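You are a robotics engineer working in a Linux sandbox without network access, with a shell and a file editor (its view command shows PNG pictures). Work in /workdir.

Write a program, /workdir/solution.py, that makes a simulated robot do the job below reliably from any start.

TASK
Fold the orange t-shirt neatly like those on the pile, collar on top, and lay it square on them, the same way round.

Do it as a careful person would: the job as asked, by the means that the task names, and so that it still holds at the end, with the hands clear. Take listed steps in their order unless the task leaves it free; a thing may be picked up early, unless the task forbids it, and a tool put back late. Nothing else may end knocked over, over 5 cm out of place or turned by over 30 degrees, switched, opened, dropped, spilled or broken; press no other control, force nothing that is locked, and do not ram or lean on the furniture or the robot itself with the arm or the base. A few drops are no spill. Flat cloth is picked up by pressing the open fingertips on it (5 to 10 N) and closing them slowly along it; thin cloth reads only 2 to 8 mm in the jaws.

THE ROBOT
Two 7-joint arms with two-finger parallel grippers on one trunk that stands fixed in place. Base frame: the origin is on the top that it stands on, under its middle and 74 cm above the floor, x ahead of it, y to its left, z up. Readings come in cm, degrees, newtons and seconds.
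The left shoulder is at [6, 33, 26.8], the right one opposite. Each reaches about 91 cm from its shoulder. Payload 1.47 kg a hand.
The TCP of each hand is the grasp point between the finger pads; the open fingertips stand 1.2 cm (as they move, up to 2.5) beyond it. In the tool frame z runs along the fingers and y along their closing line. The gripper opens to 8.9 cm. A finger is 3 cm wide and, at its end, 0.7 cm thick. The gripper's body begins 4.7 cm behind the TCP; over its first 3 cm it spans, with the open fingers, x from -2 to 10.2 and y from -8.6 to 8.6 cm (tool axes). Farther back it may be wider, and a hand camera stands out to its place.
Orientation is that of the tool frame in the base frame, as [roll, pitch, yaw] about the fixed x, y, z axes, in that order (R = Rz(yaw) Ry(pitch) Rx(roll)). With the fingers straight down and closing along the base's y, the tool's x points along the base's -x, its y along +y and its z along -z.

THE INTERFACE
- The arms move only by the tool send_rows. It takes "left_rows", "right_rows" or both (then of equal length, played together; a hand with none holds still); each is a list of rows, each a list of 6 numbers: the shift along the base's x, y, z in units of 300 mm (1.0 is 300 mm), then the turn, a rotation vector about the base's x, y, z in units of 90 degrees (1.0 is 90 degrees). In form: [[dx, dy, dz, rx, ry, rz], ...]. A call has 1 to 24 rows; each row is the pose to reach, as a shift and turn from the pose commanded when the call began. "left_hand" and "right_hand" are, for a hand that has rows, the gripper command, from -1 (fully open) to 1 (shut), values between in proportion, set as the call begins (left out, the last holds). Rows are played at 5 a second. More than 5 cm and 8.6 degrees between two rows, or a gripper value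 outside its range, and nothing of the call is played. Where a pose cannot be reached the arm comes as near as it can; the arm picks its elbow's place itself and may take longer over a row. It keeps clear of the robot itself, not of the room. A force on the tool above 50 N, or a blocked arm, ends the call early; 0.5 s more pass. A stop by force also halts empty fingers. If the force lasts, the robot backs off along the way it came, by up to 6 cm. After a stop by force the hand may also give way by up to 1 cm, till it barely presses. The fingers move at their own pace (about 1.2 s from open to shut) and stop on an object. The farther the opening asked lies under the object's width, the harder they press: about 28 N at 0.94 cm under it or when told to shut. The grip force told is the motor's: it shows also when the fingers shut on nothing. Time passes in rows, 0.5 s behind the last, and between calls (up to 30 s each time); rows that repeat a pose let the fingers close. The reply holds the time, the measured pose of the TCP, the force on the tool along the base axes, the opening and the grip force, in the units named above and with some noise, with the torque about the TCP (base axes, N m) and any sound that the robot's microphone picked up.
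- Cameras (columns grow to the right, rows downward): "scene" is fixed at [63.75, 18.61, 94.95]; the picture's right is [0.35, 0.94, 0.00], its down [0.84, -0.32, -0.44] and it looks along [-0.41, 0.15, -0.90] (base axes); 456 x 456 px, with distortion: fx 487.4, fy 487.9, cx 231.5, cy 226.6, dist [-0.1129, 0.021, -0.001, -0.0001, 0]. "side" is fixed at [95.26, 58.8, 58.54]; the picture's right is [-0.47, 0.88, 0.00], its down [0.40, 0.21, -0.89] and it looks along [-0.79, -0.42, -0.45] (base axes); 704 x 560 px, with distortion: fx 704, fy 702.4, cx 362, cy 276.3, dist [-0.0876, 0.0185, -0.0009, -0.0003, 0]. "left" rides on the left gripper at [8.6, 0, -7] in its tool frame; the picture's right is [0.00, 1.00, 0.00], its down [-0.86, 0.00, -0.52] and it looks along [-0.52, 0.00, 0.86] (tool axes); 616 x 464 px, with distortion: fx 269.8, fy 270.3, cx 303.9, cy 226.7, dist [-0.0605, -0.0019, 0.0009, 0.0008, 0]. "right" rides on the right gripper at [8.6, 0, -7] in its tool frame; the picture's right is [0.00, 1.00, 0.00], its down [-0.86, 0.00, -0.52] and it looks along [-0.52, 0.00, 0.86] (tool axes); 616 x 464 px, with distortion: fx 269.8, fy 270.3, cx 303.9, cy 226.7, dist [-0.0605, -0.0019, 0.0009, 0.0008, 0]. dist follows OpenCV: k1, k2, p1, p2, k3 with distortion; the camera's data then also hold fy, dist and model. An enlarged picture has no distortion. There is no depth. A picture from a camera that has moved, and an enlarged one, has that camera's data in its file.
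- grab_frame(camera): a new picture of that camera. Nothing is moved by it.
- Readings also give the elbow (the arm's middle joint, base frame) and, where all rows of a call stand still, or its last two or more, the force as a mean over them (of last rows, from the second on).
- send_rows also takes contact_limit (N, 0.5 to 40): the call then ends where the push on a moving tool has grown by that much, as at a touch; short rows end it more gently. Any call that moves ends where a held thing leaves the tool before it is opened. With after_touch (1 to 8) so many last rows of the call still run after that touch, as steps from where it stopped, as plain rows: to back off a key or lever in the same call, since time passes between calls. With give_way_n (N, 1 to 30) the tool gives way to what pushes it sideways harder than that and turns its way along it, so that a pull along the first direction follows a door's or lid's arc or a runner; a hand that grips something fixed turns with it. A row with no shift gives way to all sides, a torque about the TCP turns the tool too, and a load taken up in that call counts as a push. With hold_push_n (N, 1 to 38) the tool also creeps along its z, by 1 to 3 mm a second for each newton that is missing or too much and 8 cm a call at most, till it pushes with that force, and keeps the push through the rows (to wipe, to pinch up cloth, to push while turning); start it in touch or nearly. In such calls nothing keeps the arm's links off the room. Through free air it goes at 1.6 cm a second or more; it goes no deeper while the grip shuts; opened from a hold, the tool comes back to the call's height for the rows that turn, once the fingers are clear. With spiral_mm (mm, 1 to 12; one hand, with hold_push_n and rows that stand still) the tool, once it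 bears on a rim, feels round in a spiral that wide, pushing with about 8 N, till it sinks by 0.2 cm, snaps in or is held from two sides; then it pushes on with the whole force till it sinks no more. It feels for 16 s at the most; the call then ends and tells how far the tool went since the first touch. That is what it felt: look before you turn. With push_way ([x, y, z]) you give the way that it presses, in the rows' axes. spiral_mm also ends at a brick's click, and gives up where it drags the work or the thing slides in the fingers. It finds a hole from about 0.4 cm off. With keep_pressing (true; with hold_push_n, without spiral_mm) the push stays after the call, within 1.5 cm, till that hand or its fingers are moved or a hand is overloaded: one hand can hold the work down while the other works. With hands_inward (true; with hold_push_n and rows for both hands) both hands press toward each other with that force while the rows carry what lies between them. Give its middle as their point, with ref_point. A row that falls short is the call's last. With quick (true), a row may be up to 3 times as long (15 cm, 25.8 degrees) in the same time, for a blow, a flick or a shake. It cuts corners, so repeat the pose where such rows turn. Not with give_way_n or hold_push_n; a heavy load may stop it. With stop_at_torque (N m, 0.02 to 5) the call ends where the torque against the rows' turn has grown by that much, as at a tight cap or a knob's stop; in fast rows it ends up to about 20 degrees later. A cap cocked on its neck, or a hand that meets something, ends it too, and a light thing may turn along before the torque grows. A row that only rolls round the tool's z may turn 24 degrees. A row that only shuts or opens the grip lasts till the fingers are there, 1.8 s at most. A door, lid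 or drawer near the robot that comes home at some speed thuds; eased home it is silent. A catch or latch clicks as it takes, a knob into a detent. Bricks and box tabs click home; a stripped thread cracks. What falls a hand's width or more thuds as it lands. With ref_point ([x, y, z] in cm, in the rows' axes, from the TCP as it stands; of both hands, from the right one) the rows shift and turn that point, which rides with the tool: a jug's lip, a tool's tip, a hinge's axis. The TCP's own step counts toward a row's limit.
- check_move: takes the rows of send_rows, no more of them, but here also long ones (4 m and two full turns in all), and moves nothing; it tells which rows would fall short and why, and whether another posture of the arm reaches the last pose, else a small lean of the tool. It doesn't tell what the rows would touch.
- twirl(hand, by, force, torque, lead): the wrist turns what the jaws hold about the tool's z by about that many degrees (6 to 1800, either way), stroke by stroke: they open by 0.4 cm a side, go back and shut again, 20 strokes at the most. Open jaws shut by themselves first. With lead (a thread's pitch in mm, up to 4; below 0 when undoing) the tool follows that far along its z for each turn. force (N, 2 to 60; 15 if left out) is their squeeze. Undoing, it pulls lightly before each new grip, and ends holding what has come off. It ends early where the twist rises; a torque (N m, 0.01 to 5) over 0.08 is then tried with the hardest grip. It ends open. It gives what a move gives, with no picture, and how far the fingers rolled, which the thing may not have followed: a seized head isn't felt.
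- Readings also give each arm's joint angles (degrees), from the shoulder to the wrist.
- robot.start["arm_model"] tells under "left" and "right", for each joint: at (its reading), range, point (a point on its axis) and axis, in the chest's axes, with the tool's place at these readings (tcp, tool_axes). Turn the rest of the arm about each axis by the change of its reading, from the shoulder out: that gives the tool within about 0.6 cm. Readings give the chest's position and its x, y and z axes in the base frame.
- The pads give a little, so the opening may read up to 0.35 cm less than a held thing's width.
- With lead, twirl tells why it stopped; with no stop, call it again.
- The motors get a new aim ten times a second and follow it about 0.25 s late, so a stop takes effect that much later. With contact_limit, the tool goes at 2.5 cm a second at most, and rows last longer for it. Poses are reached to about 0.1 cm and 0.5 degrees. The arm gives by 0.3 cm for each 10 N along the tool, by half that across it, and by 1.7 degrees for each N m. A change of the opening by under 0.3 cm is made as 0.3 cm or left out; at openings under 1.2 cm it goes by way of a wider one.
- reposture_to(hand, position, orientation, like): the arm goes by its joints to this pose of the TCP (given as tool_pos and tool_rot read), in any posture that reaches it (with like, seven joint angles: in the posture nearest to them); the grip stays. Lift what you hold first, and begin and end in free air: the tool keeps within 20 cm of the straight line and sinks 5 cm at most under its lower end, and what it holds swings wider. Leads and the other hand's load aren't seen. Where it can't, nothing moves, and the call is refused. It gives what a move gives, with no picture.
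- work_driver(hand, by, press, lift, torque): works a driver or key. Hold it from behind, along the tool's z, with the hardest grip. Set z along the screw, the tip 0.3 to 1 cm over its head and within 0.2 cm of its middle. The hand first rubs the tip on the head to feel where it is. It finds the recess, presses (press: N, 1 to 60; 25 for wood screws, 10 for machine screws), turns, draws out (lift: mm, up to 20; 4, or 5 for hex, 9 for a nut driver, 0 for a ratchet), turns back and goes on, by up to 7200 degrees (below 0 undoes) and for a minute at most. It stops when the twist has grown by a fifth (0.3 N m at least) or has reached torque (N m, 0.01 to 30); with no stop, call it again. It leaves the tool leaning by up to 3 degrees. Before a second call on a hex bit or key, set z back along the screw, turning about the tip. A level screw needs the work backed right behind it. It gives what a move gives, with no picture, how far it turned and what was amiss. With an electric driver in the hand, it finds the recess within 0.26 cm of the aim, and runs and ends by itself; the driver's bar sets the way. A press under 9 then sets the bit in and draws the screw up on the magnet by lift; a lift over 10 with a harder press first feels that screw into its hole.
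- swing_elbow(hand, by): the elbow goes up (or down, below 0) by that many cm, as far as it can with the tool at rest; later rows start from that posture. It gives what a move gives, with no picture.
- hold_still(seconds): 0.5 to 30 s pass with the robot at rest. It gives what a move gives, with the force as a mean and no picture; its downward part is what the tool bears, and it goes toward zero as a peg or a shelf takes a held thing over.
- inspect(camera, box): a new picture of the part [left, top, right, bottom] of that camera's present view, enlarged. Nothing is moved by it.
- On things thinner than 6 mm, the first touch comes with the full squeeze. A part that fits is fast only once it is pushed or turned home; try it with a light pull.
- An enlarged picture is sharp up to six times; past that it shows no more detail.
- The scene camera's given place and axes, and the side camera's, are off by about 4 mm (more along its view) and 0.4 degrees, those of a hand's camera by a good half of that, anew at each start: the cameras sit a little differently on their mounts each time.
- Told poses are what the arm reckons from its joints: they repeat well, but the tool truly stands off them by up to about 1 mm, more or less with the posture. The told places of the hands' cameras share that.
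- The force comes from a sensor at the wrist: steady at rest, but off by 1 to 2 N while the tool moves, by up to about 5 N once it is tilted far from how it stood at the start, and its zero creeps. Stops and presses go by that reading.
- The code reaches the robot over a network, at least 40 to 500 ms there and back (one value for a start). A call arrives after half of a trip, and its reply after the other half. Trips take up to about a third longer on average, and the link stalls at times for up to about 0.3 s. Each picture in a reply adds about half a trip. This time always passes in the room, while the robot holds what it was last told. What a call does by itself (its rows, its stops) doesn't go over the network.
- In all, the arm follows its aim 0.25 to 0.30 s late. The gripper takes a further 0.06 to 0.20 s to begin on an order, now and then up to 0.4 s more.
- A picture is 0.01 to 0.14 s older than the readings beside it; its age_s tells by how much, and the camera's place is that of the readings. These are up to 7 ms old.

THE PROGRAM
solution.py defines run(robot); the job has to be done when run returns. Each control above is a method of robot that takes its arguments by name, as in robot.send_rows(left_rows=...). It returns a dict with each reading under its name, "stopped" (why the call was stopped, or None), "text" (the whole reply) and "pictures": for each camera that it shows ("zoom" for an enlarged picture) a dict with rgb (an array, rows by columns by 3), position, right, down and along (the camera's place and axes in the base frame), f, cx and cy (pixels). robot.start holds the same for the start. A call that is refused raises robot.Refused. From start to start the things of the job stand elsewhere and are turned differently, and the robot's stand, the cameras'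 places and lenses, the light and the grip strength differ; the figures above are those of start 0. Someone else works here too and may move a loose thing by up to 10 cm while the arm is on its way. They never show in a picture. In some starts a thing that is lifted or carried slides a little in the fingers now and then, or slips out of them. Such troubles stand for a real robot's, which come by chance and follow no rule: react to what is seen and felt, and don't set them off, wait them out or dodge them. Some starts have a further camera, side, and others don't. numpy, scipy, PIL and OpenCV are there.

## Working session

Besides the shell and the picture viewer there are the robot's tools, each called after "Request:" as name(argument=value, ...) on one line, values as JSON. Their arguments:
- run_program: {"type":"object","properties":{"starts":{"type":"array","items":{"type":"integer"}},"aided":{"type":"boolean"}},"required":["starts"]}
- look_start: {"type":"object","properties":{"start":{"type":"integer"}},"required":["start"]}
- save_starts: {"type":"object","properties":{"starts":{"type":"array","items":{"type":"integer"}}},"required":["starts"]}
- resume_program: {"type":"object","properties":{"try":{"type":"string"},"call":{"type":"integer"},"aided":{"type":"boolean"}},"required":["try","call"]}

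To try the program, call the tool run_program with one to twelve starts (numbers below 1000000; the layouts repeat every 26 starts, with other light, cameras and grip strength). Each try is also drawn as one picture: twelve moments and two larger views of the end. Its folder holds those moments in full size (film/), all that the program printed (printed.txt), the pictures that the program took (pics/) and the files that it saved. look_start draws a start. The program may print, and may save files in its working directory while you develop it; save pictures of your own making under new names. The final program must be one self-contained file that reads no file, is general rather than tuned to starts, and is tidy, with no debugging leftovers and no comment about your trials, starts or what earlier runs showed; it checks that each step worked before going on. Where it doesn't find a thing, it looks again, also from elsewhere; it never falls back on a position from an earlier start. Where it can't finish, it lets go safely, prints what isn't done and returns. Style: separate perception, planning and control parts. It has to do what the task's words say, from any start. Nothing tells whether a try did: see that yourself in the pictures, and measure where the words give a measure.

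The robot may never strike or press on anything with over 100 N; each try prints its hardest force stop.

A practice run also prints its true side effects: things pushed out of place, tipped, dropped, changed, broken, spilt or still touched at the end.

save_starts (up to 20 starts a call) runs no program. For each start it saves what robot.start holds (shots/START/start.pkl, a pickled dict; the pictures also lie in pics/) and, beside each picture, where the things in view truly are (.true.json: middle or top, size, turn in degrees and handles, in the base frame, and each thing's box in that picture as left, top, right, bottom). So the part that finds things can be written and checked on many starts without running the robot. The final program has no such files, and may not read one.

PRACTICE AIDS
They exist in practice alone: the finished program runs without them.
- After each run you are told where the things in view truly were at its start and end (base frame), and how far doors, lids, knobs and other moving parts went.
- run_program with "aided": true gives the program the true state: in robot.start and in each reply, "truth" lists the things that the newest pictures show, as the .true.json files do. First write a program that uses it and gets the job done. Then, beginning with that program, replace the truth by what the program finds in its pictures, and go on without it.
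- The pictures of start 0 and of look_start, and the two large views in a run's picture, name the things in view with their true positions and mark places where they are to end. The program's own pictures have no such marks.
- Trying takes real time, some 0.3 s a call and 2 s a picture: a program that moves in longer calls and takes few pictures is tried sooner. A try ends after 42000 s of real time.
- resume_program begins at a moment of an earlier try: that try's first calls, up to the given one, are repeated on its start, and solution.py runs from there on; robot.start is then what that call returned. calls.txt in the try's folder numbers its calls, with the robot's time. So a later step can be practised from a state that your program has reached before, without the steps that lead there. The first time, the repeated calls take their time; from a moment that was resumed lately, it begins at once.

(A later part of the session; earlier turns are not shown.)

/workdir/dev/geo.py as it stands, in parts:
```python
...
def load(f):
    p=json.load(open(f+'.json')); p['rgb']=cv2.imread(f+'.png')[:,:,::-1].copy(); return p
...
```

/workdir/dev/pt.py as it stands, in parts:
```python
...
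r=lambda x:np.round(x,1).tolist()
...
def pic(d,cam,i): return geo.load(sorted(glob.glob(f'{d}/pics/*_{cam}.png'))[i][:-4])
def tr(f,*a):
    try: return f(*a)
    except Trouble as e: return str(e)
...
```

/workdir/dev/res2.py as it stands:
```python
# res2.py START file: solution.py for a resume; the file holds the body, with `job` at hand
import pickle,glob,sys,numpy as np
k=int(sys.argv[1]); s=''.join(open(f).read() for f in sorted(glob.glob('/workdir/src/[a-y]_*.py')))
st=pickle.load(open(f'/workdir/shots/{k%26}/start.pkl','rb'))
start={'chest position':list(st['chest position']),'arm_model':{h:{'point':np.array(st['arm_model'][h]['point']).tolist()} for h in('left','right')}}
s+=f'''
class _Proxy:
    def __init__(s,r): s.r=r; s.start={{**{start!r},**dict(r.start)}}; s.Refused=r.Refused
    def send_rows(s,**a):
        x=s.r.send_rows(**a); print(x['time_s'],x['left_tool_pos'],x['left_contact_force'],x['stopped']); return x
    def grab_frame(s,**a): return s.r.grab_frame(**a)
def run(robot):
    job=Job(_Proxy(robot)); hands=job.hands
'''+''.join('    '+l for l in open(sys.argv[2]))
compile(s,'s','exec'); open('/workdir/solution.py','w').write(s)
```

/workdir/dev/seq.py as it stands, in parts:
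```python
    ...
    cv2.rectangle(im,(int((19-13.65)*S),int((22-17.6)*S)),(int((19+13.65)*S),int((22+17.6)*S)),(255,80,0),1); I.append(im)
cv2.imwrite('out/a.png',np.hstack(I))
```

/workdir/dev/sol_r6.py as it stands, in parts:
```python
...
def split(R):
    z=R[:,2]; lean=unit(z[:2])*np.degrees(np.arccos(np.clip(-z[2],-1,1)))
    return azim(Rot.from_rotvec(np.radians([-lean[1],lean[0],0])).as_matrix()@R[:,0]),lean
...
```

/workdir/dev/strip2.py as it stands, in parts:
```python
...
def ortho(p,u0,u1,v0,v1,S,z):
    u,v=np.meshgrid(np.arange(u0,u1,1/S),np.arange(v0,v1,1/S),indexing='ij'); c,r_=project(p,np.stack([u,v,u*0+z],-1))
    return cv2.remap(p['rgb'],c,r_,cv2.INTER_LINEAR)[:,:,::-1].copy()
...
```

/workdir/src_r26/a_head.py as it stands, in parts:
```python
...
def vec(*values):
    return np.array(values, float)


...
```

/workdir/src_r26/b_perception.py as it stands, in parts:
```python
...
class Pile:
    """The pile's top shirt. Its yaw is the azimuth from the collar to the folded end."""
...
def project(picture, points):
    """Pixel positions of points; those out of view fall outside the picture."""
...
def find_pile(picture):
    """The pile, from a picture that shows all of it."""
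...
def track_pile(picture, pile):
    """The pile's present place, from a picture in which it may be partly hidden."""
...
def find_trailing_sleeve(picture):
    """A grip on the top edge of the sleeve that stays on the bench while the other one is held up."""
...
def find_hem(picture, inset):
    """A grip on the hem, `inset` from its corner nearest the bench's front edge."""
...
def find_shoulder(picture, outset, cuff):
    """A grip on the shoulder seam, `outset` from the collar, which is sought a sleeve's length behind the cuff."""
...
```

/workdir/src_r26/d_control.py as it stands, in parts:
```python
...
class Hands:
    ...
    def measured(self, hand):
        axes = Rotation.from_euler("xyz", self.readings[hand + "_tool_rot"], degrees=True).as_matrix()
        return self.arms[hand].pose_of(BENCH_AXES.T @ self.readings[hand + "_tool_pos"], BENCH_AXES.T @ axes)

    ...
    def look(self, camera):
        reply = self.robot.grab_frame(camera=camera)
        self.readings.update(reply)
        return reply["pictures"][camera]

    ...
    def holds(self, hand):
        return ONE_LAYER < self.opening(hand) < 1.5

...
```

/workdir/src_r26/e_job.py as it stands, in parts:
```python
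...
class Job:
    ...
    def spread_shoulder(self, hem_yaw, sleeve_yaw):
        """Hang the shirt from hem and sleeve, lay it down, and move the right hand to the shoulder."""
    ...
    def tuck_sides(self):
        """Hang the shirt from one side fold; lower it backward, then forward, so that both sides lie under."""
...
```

View /workdir/runs/026_start2092/film.png

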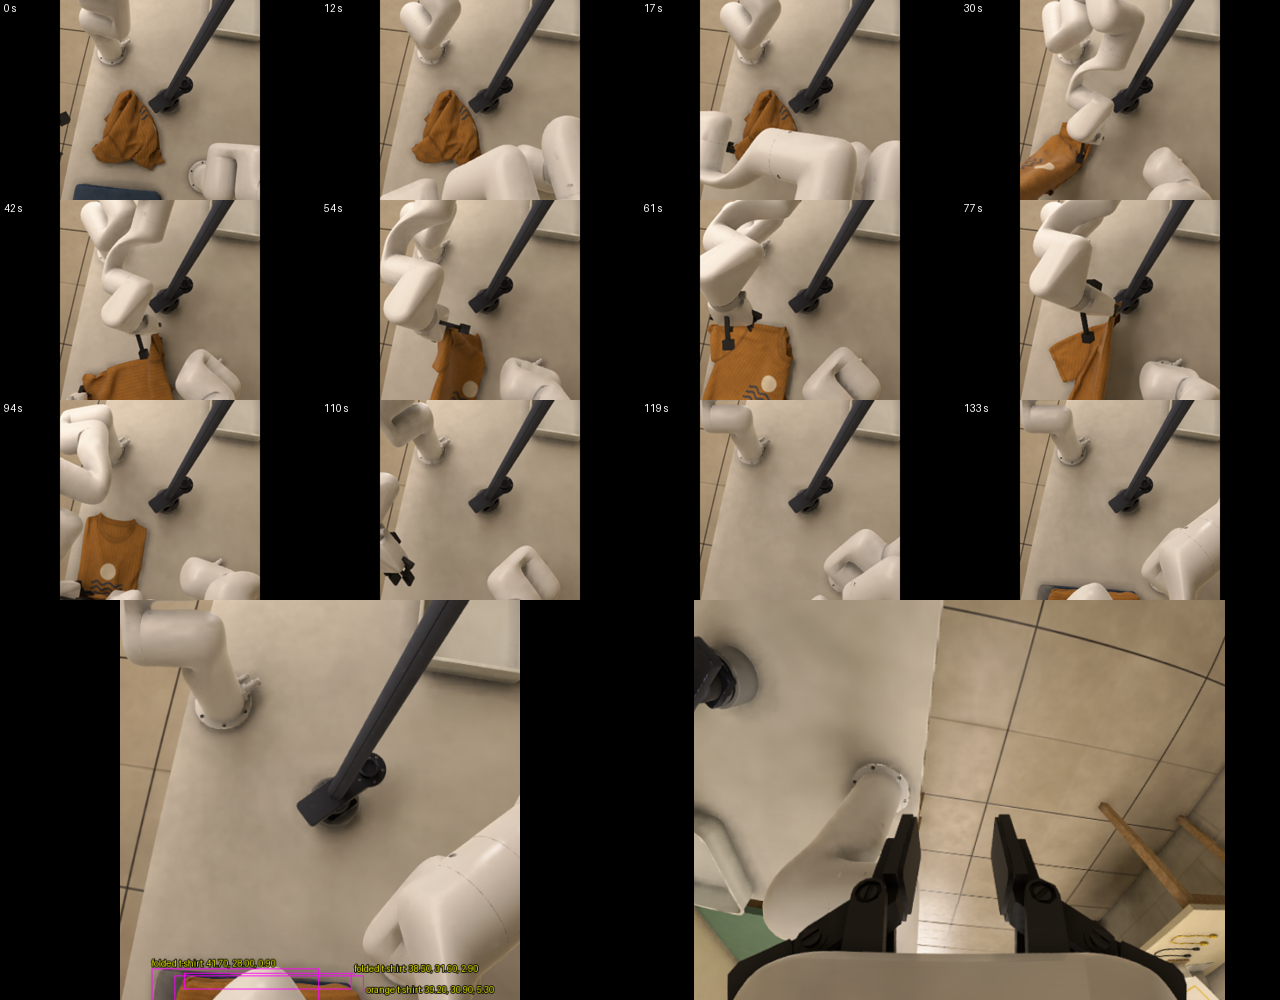

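View /workdir/runs/026_start4180/film.png

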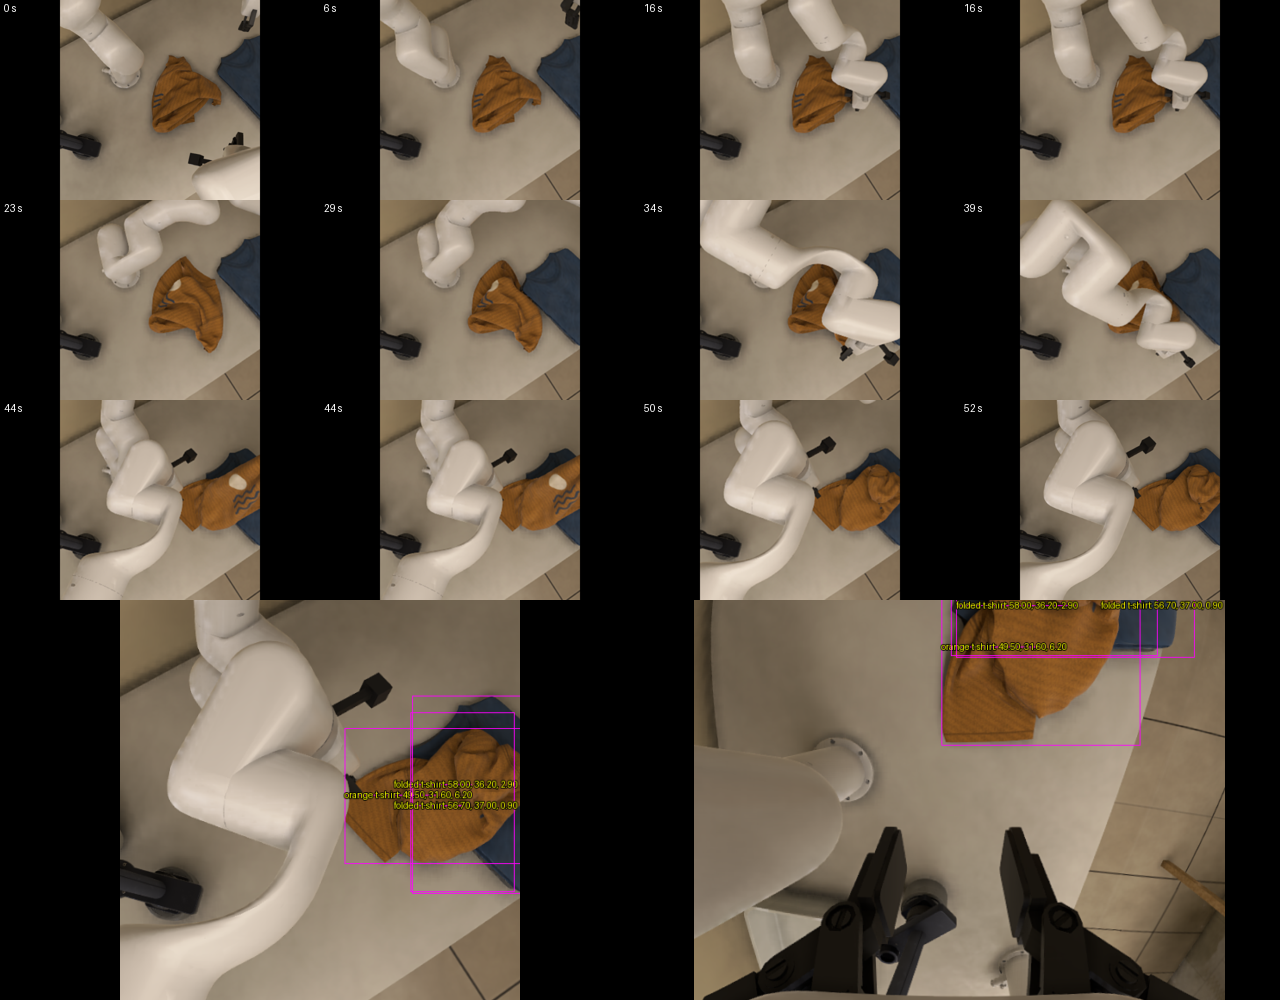

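View /workdir/runs/026_start5224/film.png

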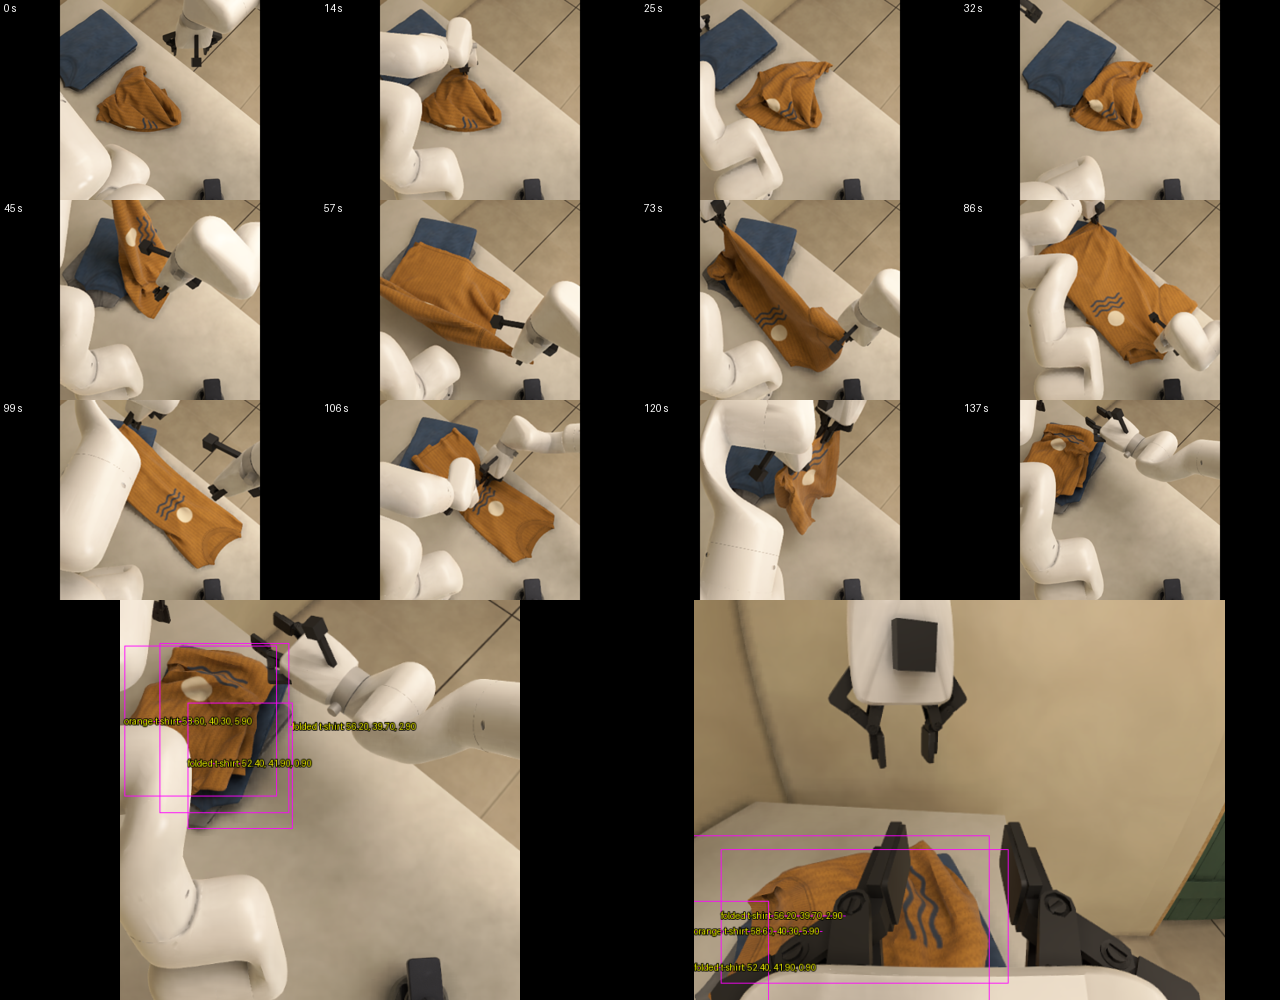

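```bash
cd /workdir && head -5 runs/026_start5224/calls.txt; cat runs/026_start5224/pics/023_left.json; cat > dev/tiles.py <<'EOF'
# pictures side by side: tiles.py columns width files...
import sys,cv2,numpy as np
n,w=int(sys.argv[1]),int(sys.argv[2]); I=[]
for f in sys.argv[3:]:
    im=cv2.imread(f); im=cv2.resize(im,(w,int(w*im.shape[0]/im.shape[1])),interpolation=cv2.INTER_CUBIC); cv2.putText(im,f.split('/')[1][9:]+' '+f.split('/')[-1][:-4],(4,14),0,.5,(0,0,255),1); I.append(im)
h=max(i.shape[0] for i in I); I=[np.vstack([i,np.zeros((h-i.shape[0],w,3),np.uint8)]) for i in I]
while len(I)%n: I.append(I[0]*0)
cv2.imwrite('out/a.png',np.vstack([np.hstack(I[i:i+n]) for i in range(0,len(I),n)]))
EOF
d=runs/026_start5224/pics; python3 dev/tiles.py 3 560 $d/003_left.png $d/006_left.png $d/023_left.png $d/027_left.png $d/034_right.png $d/043_left.png $d/053_right.png $d/062_right.png $d/076_left.png
```

```text
1 2.8 s send_rows
2 4.0 s send_rows
3 4.1 s grab_frame
4 5.7 s send_rows
5 5.8 s grab_frame
{"position": [50.17, 34.69, 57.83], "right": [-0.602, -0.7985, 0.0013], "down": [-0.7747, 0.5844, 0.2415], "along": [-0.1936, 0.1445, -0.9705], "f": 269.8, "cx": 303.9, "cy": 226.7, "fy": 270.3, "dist": [-0.0605, -0.0019, 0.0009, 0.0008, 0], "model": "radial", "age_s": 0.027}
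```

View /workdir/out/a.png

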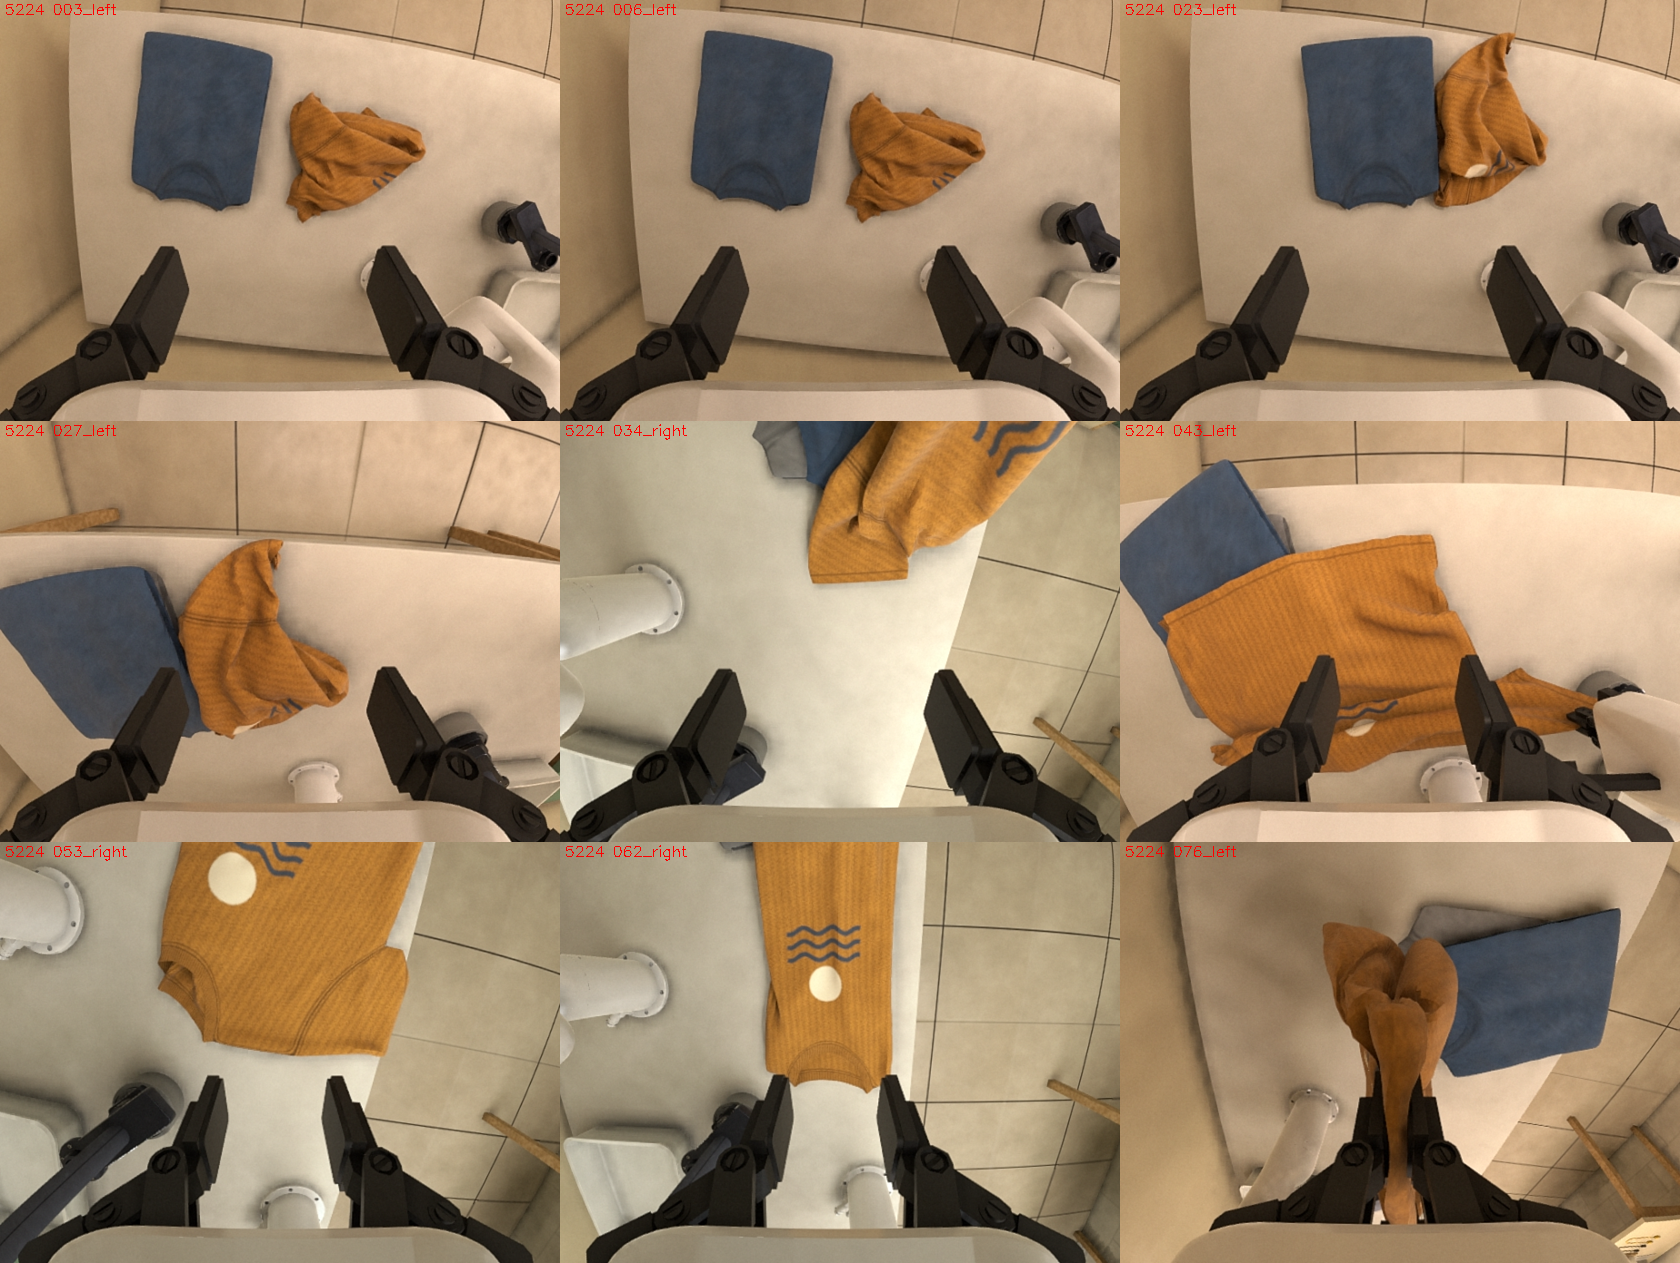

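```bash
cd /workdir && d=runs/026_start2092/pics; python3 dev/tiles.py 4 440 $d/002_left.png $d/011_left.png $d/013_left.png $d/015_left.png $d/021_right.png $d/030_left.png $d/040_right.png $d/049_right.png $d/058_left.png $d/063_left.png $d/068_left.png $d/074_left.png; cp out/a.png out/b.png; d=runs/026_start4180/pics; python3 dev/tiles.py 3 560 $d/003_left.png $d/022_left.png $d/026_left.png $d/033_right.png runs/026_start4180/film/08_44s.png runs/026_start4180/film/11_52s.png
```

```text
(no output)
```

View /workdir/out/b.png

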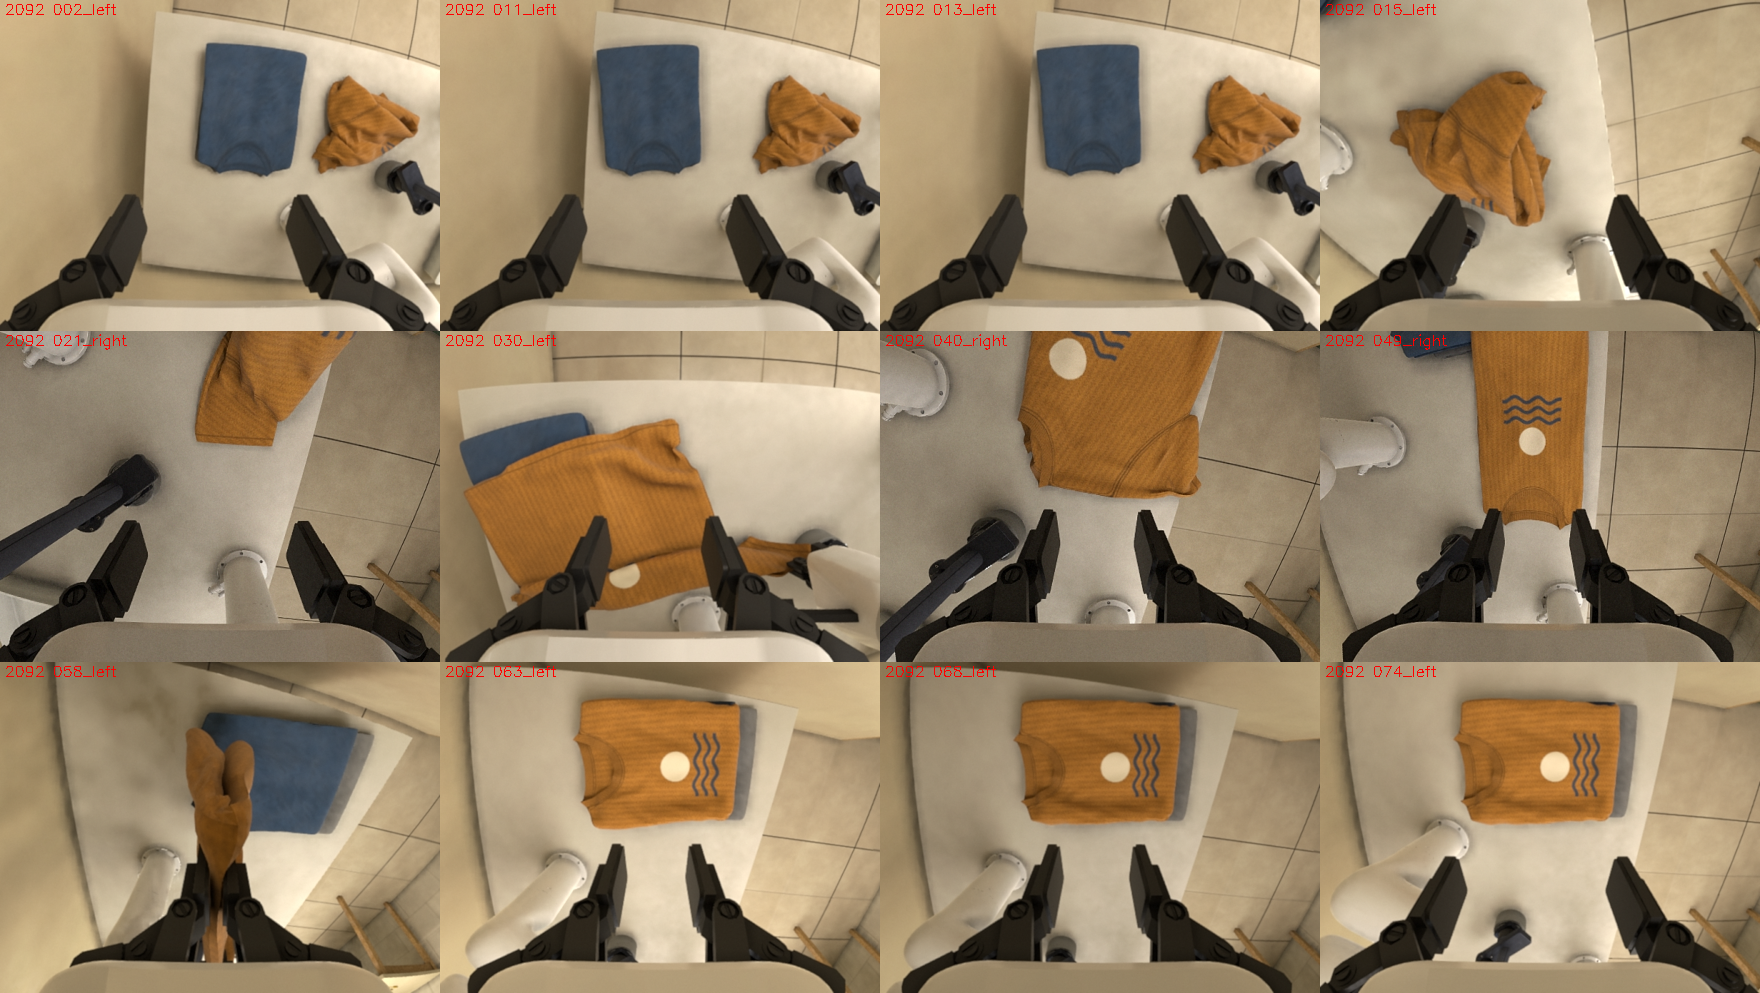

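View /workdir/out/a.png

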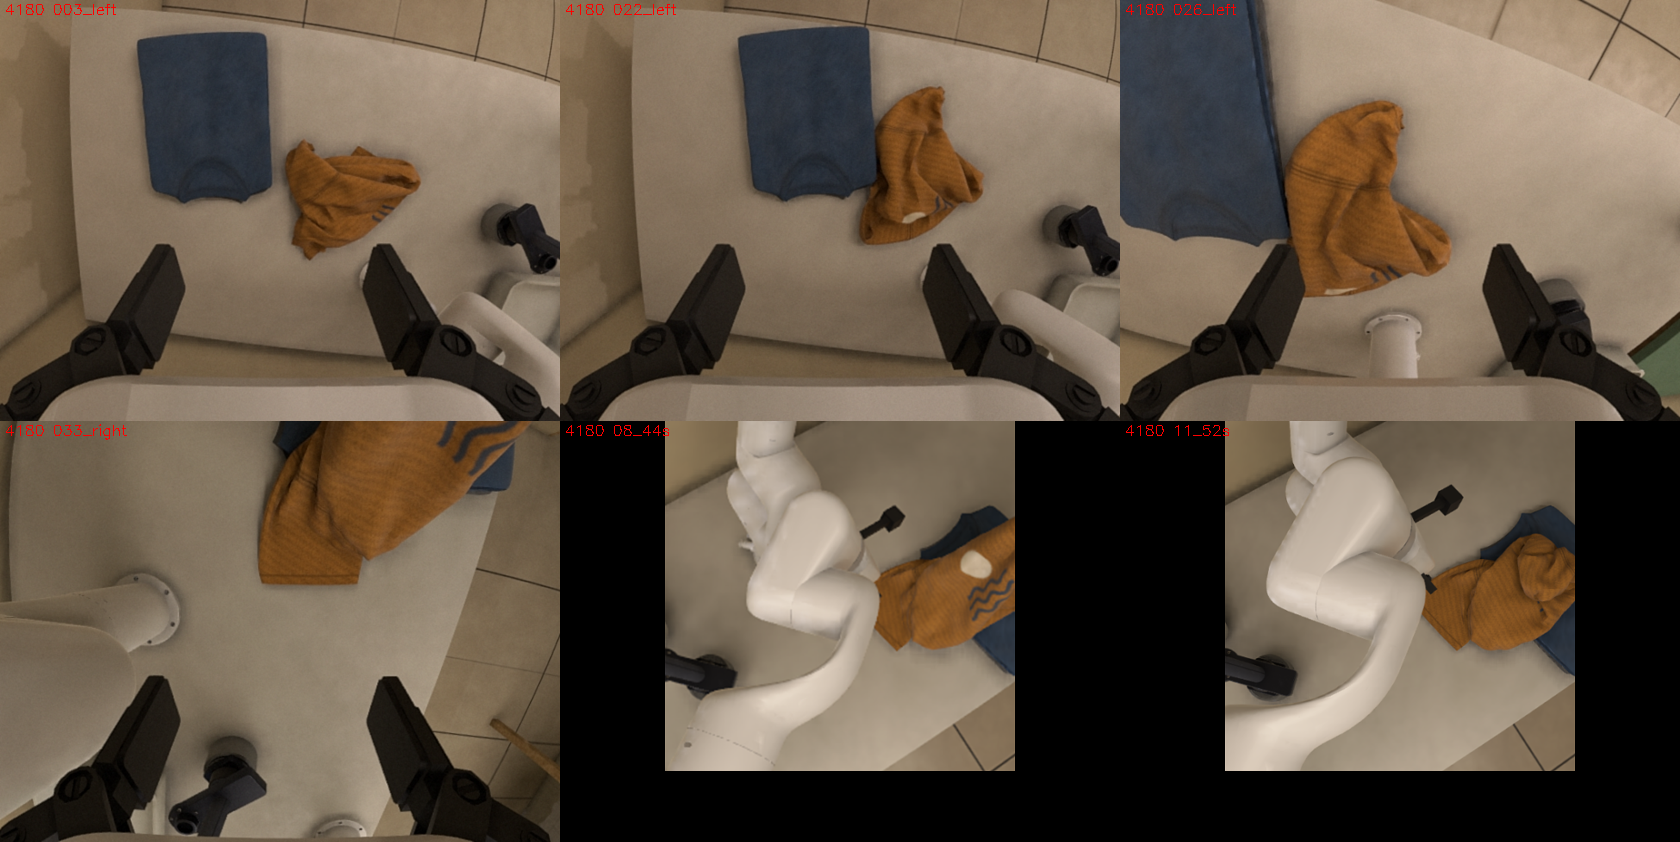

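```bash
cd /workdir && cat > dev/ortho.py <<'EOF'
# pictures mapped on a level plane: ortho.py z u0 u1 v0 v1 columns files...
import sys; sys.path.insert(0,'dev')
from pt import *
z,u0,u1,v0,v1=map(float,sys.argv[1:6]); n=int(sys.argv[6]); S=min(10,1700/n/(v1-v0)); I=[]
for f in sys.argv[7:]:
    p=geo.load(f[:-4]); u,v=np.meshgrid(np.arange(u0,u1,1/S),np.arange(v0,v1,1/S),indexing='ij'); c,r_=project(p,np.stack([u,v,u*0+z],-1))
    im=cv2.remap(p['rgb'],c,r_,cv2.INTER_LINEAR)[:,:,::-1].copy()
    for a in range(-30,50,10): cv2.line(im,(0,int((a-u0)*S)),(9999,int((a-u0)*S)),(0,255,0),1); cv2.putText(im,str(a),(2,int((a-u0)*S)-2),0,.4,(0,0,255),1)
    for a in range(-20,120,10): cv2.line(im,(int((a-v0)*S),0),(int((a-v0)*S),9999),(0,255,0),1); cv2.putText(im,str(a),(int((a-v0)*S)+2,im.shape[0]-4),0,.4,(0,0,255),1)
    cv2.putText(im,f.split('/')[1][9:]+' '+f.split('/')[-1][:-4],(24,14),0,.5,(0,0,255),1); I.append(im)
while len(I)%n: I.append(I[0]*0)
cv2.imwrite('out/a.png',np.vstack([np.hstack(I[i:i+n]) for i in range(0,len(I),n)]))
EOF
d=runs/026_start2092/pics; python3 dev/ortho.py 3 -22 38 35 88 3 $d/002_left.png $d/013_left.png $d/030_left.png $d/049_right.png $d/058_left.png $d/063_left.png
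for d in runs/01[5-9]_* runs/02[23]_*; do [ -f $d/log.txt ] && echo $d $(grep -h "find_trailing" $d/log.txt | head -1) '|' $(grep -h "find_heap" $d/log.txt | head -1| cut -c15-) '|' $(grep -c lay_sleeve $d/log.txt) $(grep -A1 find_trailing $d/log.txt | grep -o "el[-0-9]* j7 [-0-9]*" | head -1); done | grep trailing
python3 - <<'EOF'
import sys; sys.path.insert(0,'dev')
from pt import *
for d in sorted(glob.glob('runs/02[46]_*')):
    h=tr(find_heap,pic(d,'left',2)); g=find_trailing_sleeve(pic(d,'right',1)); print(d,r(g.point),r(g.ridge),h if isinstance(h,str) else r(h.middle))
EOF
```

```text
runs/015_start1 > find_trailing_sleeve Grip [9.1, 40.2] 67 | | 0 el26 j7 54
runs/015_start20 > find_trailing_sleeve Grip [1.1, 38.8] 88 | | 0 el25 j7 44
runs/015_start24 > find_trailing_sleeve Grip [8.4, 46.9] 82 | | 0 el24 j7 36
runs/015_start4 > find_trailing_sleeve Grip [8.6, 43.1] 77 | | 0 el24 j7 38
runs/017_start13 > find_trailing_sleeve Grip [0.9, 42.7] 87 | | 0 el23 j7 43
runs/017_start2 > find_trailing_sleeve Grip [10.3, 17.6] 77 | | 0 el26 j7 50
runs/017_start5 > find_trailing_sleeve Grip [9.0, 43.5] 63 | | 0 el27 j7 60
runs/017_start9 > find_trailing_sleeve Grip [9.6, 39.0] 82 | | 0 el29 j7 44
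runs/018_start12 > find_trailing_sleeve Grip [12.4, 16.9] 82 | Heap [13.3, 15.3] tip [26.7, 24.6] side 13 | 0 el27 j7 43
runs/018_start17 > find_trailing_sleeve Grip [10.9, 44.8] 75 | Heap [10.7, 41.4] tip [26.5, 45.2] side -3 | 0 el26 j7 42
runs/018_start20 > find_trailing_sleeve Grip [-1.0, 38.9] 87 | Heap [0.8, 42.8] tip [12.2, 54.6] side 23 | 6 el25 j7 51
runs/018_start24 > find_trailing_sleeve Grip [8.2, 43.4] 77 | Heap [9.4, 43.6] tip [21.9, 54.2] side 21 | 6 el27 j7 47
runs/018_start6 > find_trailing_sleeve Grip [9.0, 41.6] 79 | Heap [11.9, 41.3] tip [26.2, 48.9] side 9 | 0 el27 j7 43
runs/023_start112 > find_trailing_sleeve Grip [7.1, 42.0] 71 | Heap [9.1, 38.0] tip [25.0, 42.1] side -3 | 0 el26 j7 53
runs/023_start1323 > find_trailing_sleeve Grip [2.8, 40.4] 79 | Heap [4.4, 39.3] tip [19.2, 47.3] side 8 | 0 el24 j7 50
runs/023_start193 > find_trailing_sleeve Grip [7.9, 41.9] 77 | Heap [10.1, 40.5] tip [24.5, 48.3] side 10 | 0 el27 j7 47
runs/023_start2602 > find_trailing_sleeve Grip [10.9, 14.0] 82 | Heap [12.1, 14.0] tip [25.0, 24.2] side 16 | 0 el27 j7 46
runs/023_start301 > find_trailing_sleeve Grip [11.2, 42.4] 77 | Heap [13.7, 39.4] tip [30.2, 41.6] side -10 | 0 el27 j7 42
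runs/023_start539 > find_trailing_sleeve Grip [5.4, 43.6] 77 | Heap [8.7, 40.2] tip [25.2, 41.9] side -11 | 0 el25 j7 47
runs/023_start7825 > find_trailing_sleeve Grip [5.5, 38.7] 86 | Heap [5.1, 41.0] tip [15.1, 54.4] side 27 | 6 el27 j7 44
runs/023_start827 > find_trailing_sleeve Grip [9.3, 37.2] 89 | Heap [8.6, 38.3] tip [20.7, 49.4] side 22 | 0 el29 j7 38
runs/024_start1042 [12.3, 14.2] 84.8 [12.1, 13.5]
runs/024_start11445 [8.9, 40.6] 64.9 [11.8, 35.6]
runs/024_start3133 [1.5, 41.8] 86.0 [1.0, 43.9]
runs/024_start6254 [1.9, 41.6] 76.5 [3.8, 38.8]
runs/024_start8320 [7.1, 42.4] 78.9 [8.0, 40.7]
runs/024_start9370 [11.5, 44.6] 79.0 [14.7, 42.1]
runs/026_start10417 [9.7, 45.1] 74.6 [10.9, 40.9]
runs/026_start2092 [11.6, 16.2] 82.0 [13.2, 15.7]
runs/026_start4180 [-0.6, 41.1] 89.6 [1.0, 42.8]
runs/026_start5224 [8.5, 40.6] 89.4 [10.1, 43.5]
runs/026_start7298 [0.4, 40.6] 82.0 [1.6, 40.8]
```

View /workdir/out/a.png

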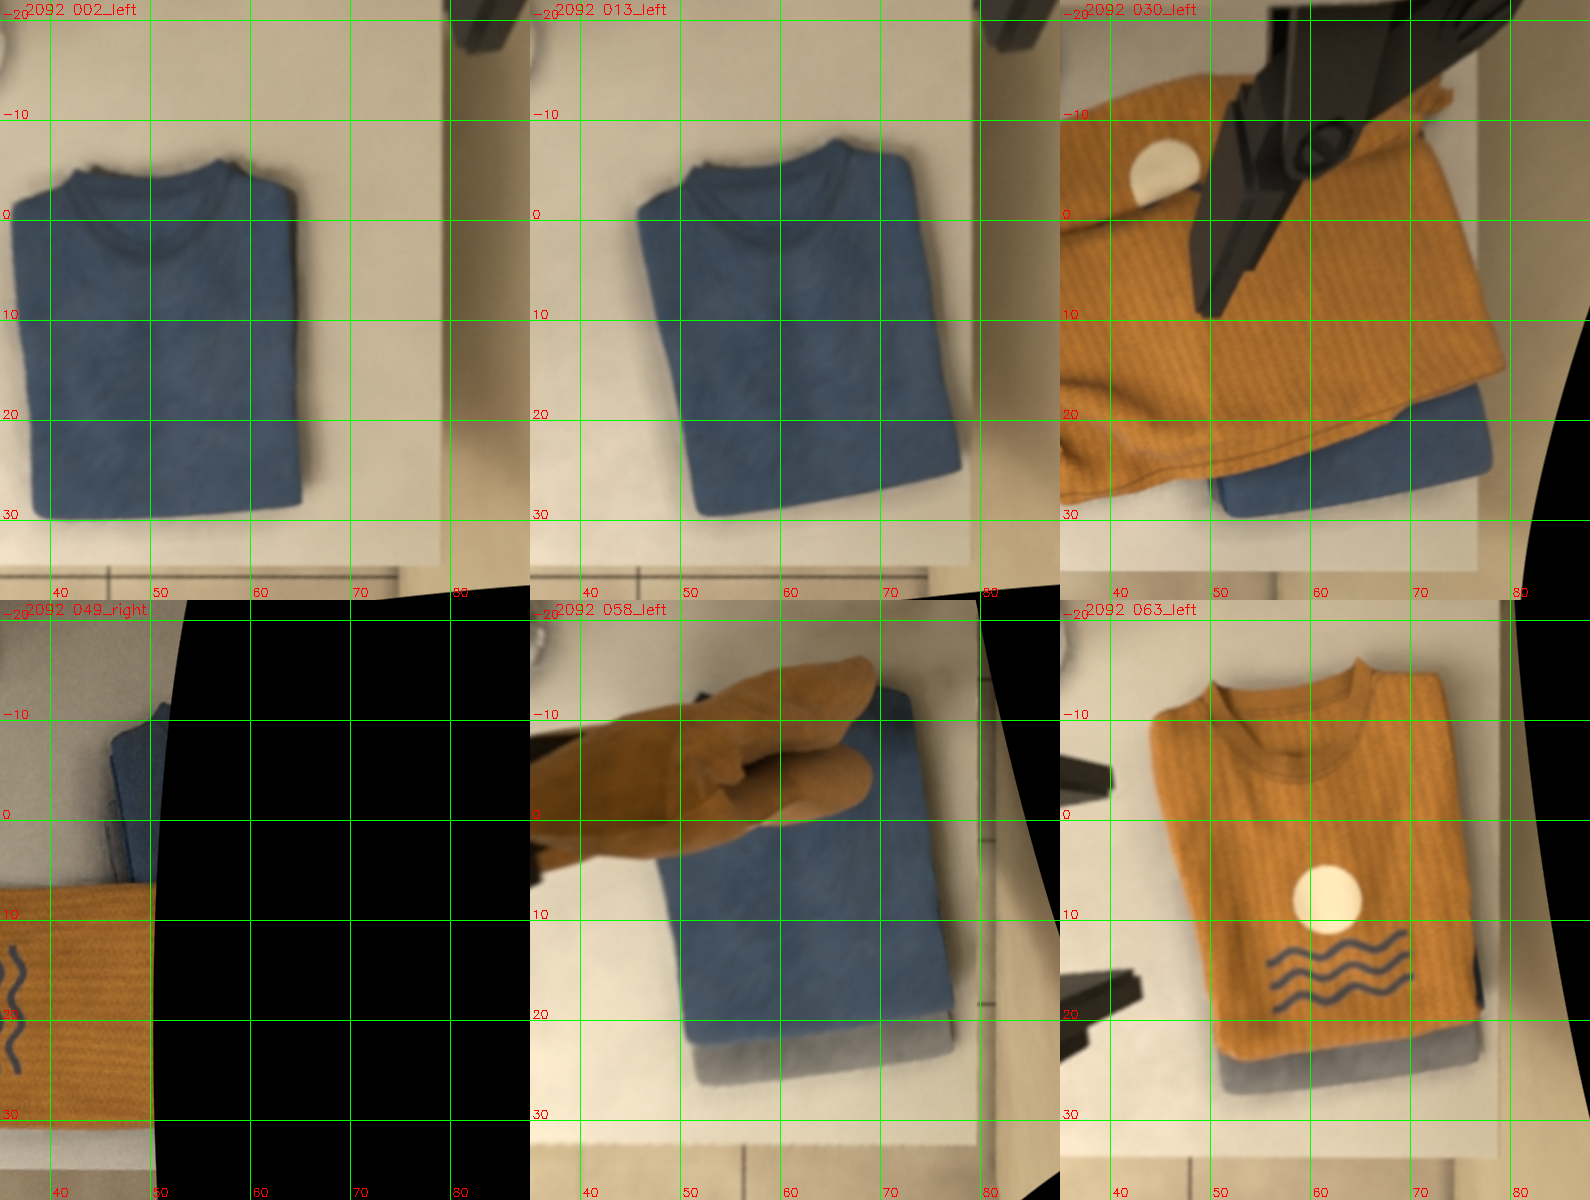

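```bash
cd /workdir && python3 - <<'EOF'
import sys; sys.path.insert(0,'dev')
from pt import *
d='runs/026_start2092'
P=find_pile(pic(d,'left',1)); print(P); P=track_pile(geo.load(d+'/pics/011_left'),P); print(P)
print(find_hem(geo.load(d+'/pics/030_left'),10.6), find_shoulder(geo.load(d+'/pics/040_right'),7,vec(35,15)))
EOF
cat > dev/body2.py <<'EOF'
global MOST_ROWS
job.pile=Pile(vec(10.9,61.6),11.0,27.4,35.3)
MOST_ROWS=4
send=hands._send
def s2(**a):
    x=send(**a); print('  L',np.round(hands.measured('left'),1),'R',np.round(hands.measured('right'),1))
    if hands.holds('left') and hands.holds('right') and 'left_rows' in a: robot.grab_frame(camera='side')
    return x
hands._send=s2
robot.grab_frame(camera='side')
job.spread_shoulder(90,90)
job.tuck_sides()
robot.grab_frame(camera='side'); hands.look('left')
EOF
python3 dev/res2.py 2092 dev/body2.py
```

```text
Pile(centre=array([12.10232016, 50.81798875]), yaw=np.float64(3.3223830133574337), width=np.float64(27.270372565217343), length=np.float64(34.991504834860336))
Pile(centre=array([10.61807403, 61.80311919]), yaw=np.float64(10.656945811863789), width=np.float64(27.270372565217343), length=np.float64(34.991504834860336))
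Grip(point=array([24.64427196, 44.68549739]), ridge=11.52084638688828) Grip(point=array([14.01531689, 14.52188668]), ridge=75.2566992259807)
```

Request:
resume_program(try="026_start2092", call=26)

```text
start 2092: the program ran to its end; ended at 101 s after 45 calls; force stops 0; side effects: ts pile was pushed out of place; picture: runs/027_start2092/film.png
truly, at the start (base frame, cm): orange t-shirt middle [20.7, 0.4, 2.8], its own corners (two of the hem, then the upper outer ends) [[30.4, 1.1, 0.1], [21.8, 8.8, 1.8], [35.5, -1.1, 0.1], [8.7, -9.6, 0.1]], the middle of its top edge [14.9, 15.4, 1.3], 18% lying open; folded t-shirt middle [43.8, 27.2, 2.9], turned 48.0 degrees; folded t-shirt middle [42.9, 28.7, 0.9], turned 46.0 degrees
truly, at the end (base frame, cm): orange t-shirt middle [39.5, 13.5, 2.2], its own corners (two of the hem, then the upper outer ends) [[67.3, 35.5, 4.1], [62.4, 42.0, 4.1], [32.3, 0.1, 0.1], [20.6, 6.3, 0.6]], the middle of its top edge [18.5, -8.6, 0.2], 48% lying open; folded t-shirt middle [50.5, 36.1, 2.9], turned 56.0 degrees; folded t-shirt middle [49.0, 36.8, 0.9], turned 53.0 degrees
74, 43.06] [-1.0, -1.2, -0.6] None
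  L [ 5.2 71.3 43.1 90.2  0.2  0. ] R [  5.   15.1  40.  175.1 -16.9   0.4]
61.1 [58.73, 42.0, 27.48] [-1.0, -0.4, -0.7] None
  L [11.8 71.2 27.5 90.3 -0.1 -0. ] R [ 1.180e+01  1.500e+01  2.440e+01  1.749e+02 -1.080e+01  1.000e-01]
63.6 [66.98, 33.81, 17.36] [-0.9, -0.2, -0.3] None
  L [23.5 71.3 17.4 90.2 -0.1  0.1] R [ 2.340e+01  1.500e+01  1.420e+01  1.751e+02 -5.400e+00  1.000e-01]
65.2 [75.22, 25.69, 7.29] [-0.9, -0.5, 0.5] None
  L [35.  71.4  7.3 90.3 -0.2  0.1] R [ 34.9  15.1   4.  174.9   0.    0.2]
68.0 [75.11, 25.57, 7.16] [-0.4, 0.0, 0.0] None
  L [35.  71.2  7.2 90.2 -0.1 -0. ] R [ 34.9  15.   12.  175.    0.    0.4]
69.4 [75.11, 25.57, 7.15] [-0.3, -0.1, -0.1] None
  L [35.  71.2  7.2 90.2 -0.1 -0. ] R [ 18.   16.2  28.8 100.2  -2.7  16.8]
71.2 [75.12, 25.6, 7.18] [-0.3, -0.1, -0.3] None
  L [35.  71.2  7.2 90.2 -0.1  0.1] R [13.7 14.9  2.5 77.   0.3 -0.1]
77.5 [75.12, 25.59, 7.17] [-0.3, -0.1, -0.3] None
  L [35.  71.2  7.2 90.2 -0.1  0.1] R [13.7 15.1  2.7 76.7 -0.1  0.4]
78.5 [75.12, 25.59, 7.16] [-0.2, -0.1, -0.1] None
  L [35.  71.2  7.2 90.2 -0.1  0.1] R [13.8 14.8  5.3 76.8 -0.   0.3]
80.8 [64.85, 33.56, 23.7] [-0.4, -0.2, -0.4] None
  L [22.1 69.6 23.7 90.3 -0.1  0.1] R [21.9  9.5 21.9 89.8 -5.  -0.1]
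82.5 [67.88, 32.52, 51.16] [-0.8, -1.1, -1.5] None
  L [25.3 71.3 51.3 90.2 18.1 17.8] R [25.2  9.6 49.6 90.  -0.9  0.2]
84.1 [68.55, 32.36, 58.07] [-1.1, -1.2, -0.5] None
  L [26.  71.8 58.3 90.2 26.9 26.2] R [26.   9.6 56.5 90.1 -0.   0.1]
85.8 [67.76, 33.22, 52.6] [-1.4, -1.3, -0.8] None
  L [24.8 71.7 52.7 89.9 19.8 19.8] R [24.6  9.5 50.9 90.  -1.4  0.2]
87.7 [61.84, 39.67, 41.52] [-0.6, -0.5, -0.2] None
  L [15.7 71.8 41.5 90.   0.8  1. ] R [ 15.4   9.5  39.7  90.  -13.    0.2]
89.3 [53.97, 47.53, 30.41] [-0.8, -0.6, -0.5] None
  L [ 4.6 71.8 30.4 90.4  0.  -0.2] R [  4.    9.6  28.6  89.9 -27.7   0.2]
91.8 [60.83, 40.82, 20.44] [-1.0, -0.4, 0.0] None
  L [14.1 71.9 20.4 90.3 -0.1  0.1] R [ 14.2   9.5  18.7  90.  -14.8  -0. ]
93.7 [67.19, 34.32, 12.1] [-0.5, -0.5, -0.3] None
  L [23.2 71.8 12.1 90.2 -0.2 -0. ] R [23.9  9.5  9.5 90.2 -4.9  0.1]
95.3 [71.74, 29.83, 7.15] [-1.2, -0.3, -0.1] None
  L [29.6 71.8  7.2 90.3 -0.2 -0. ] R [30.6  9.5  3.3 90.   0.   0.3]
98.4 [71.7, 29.78, 14.89] [-0.5, -0.2, 0.2] None
  L [29.6 71.8 14.9 90.3 -0.2 -0. ] R [30.6  9.5 11.3 90.   0.1  0.1]
100.4 [48.1, 19.77, 40.69] [-0.3, -0.3, -0.3] None
  L [20.  48.3 40.7 90.4 -0.1 16.7] R [20.  21.2 38.8 90.   0.  17. ]
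```

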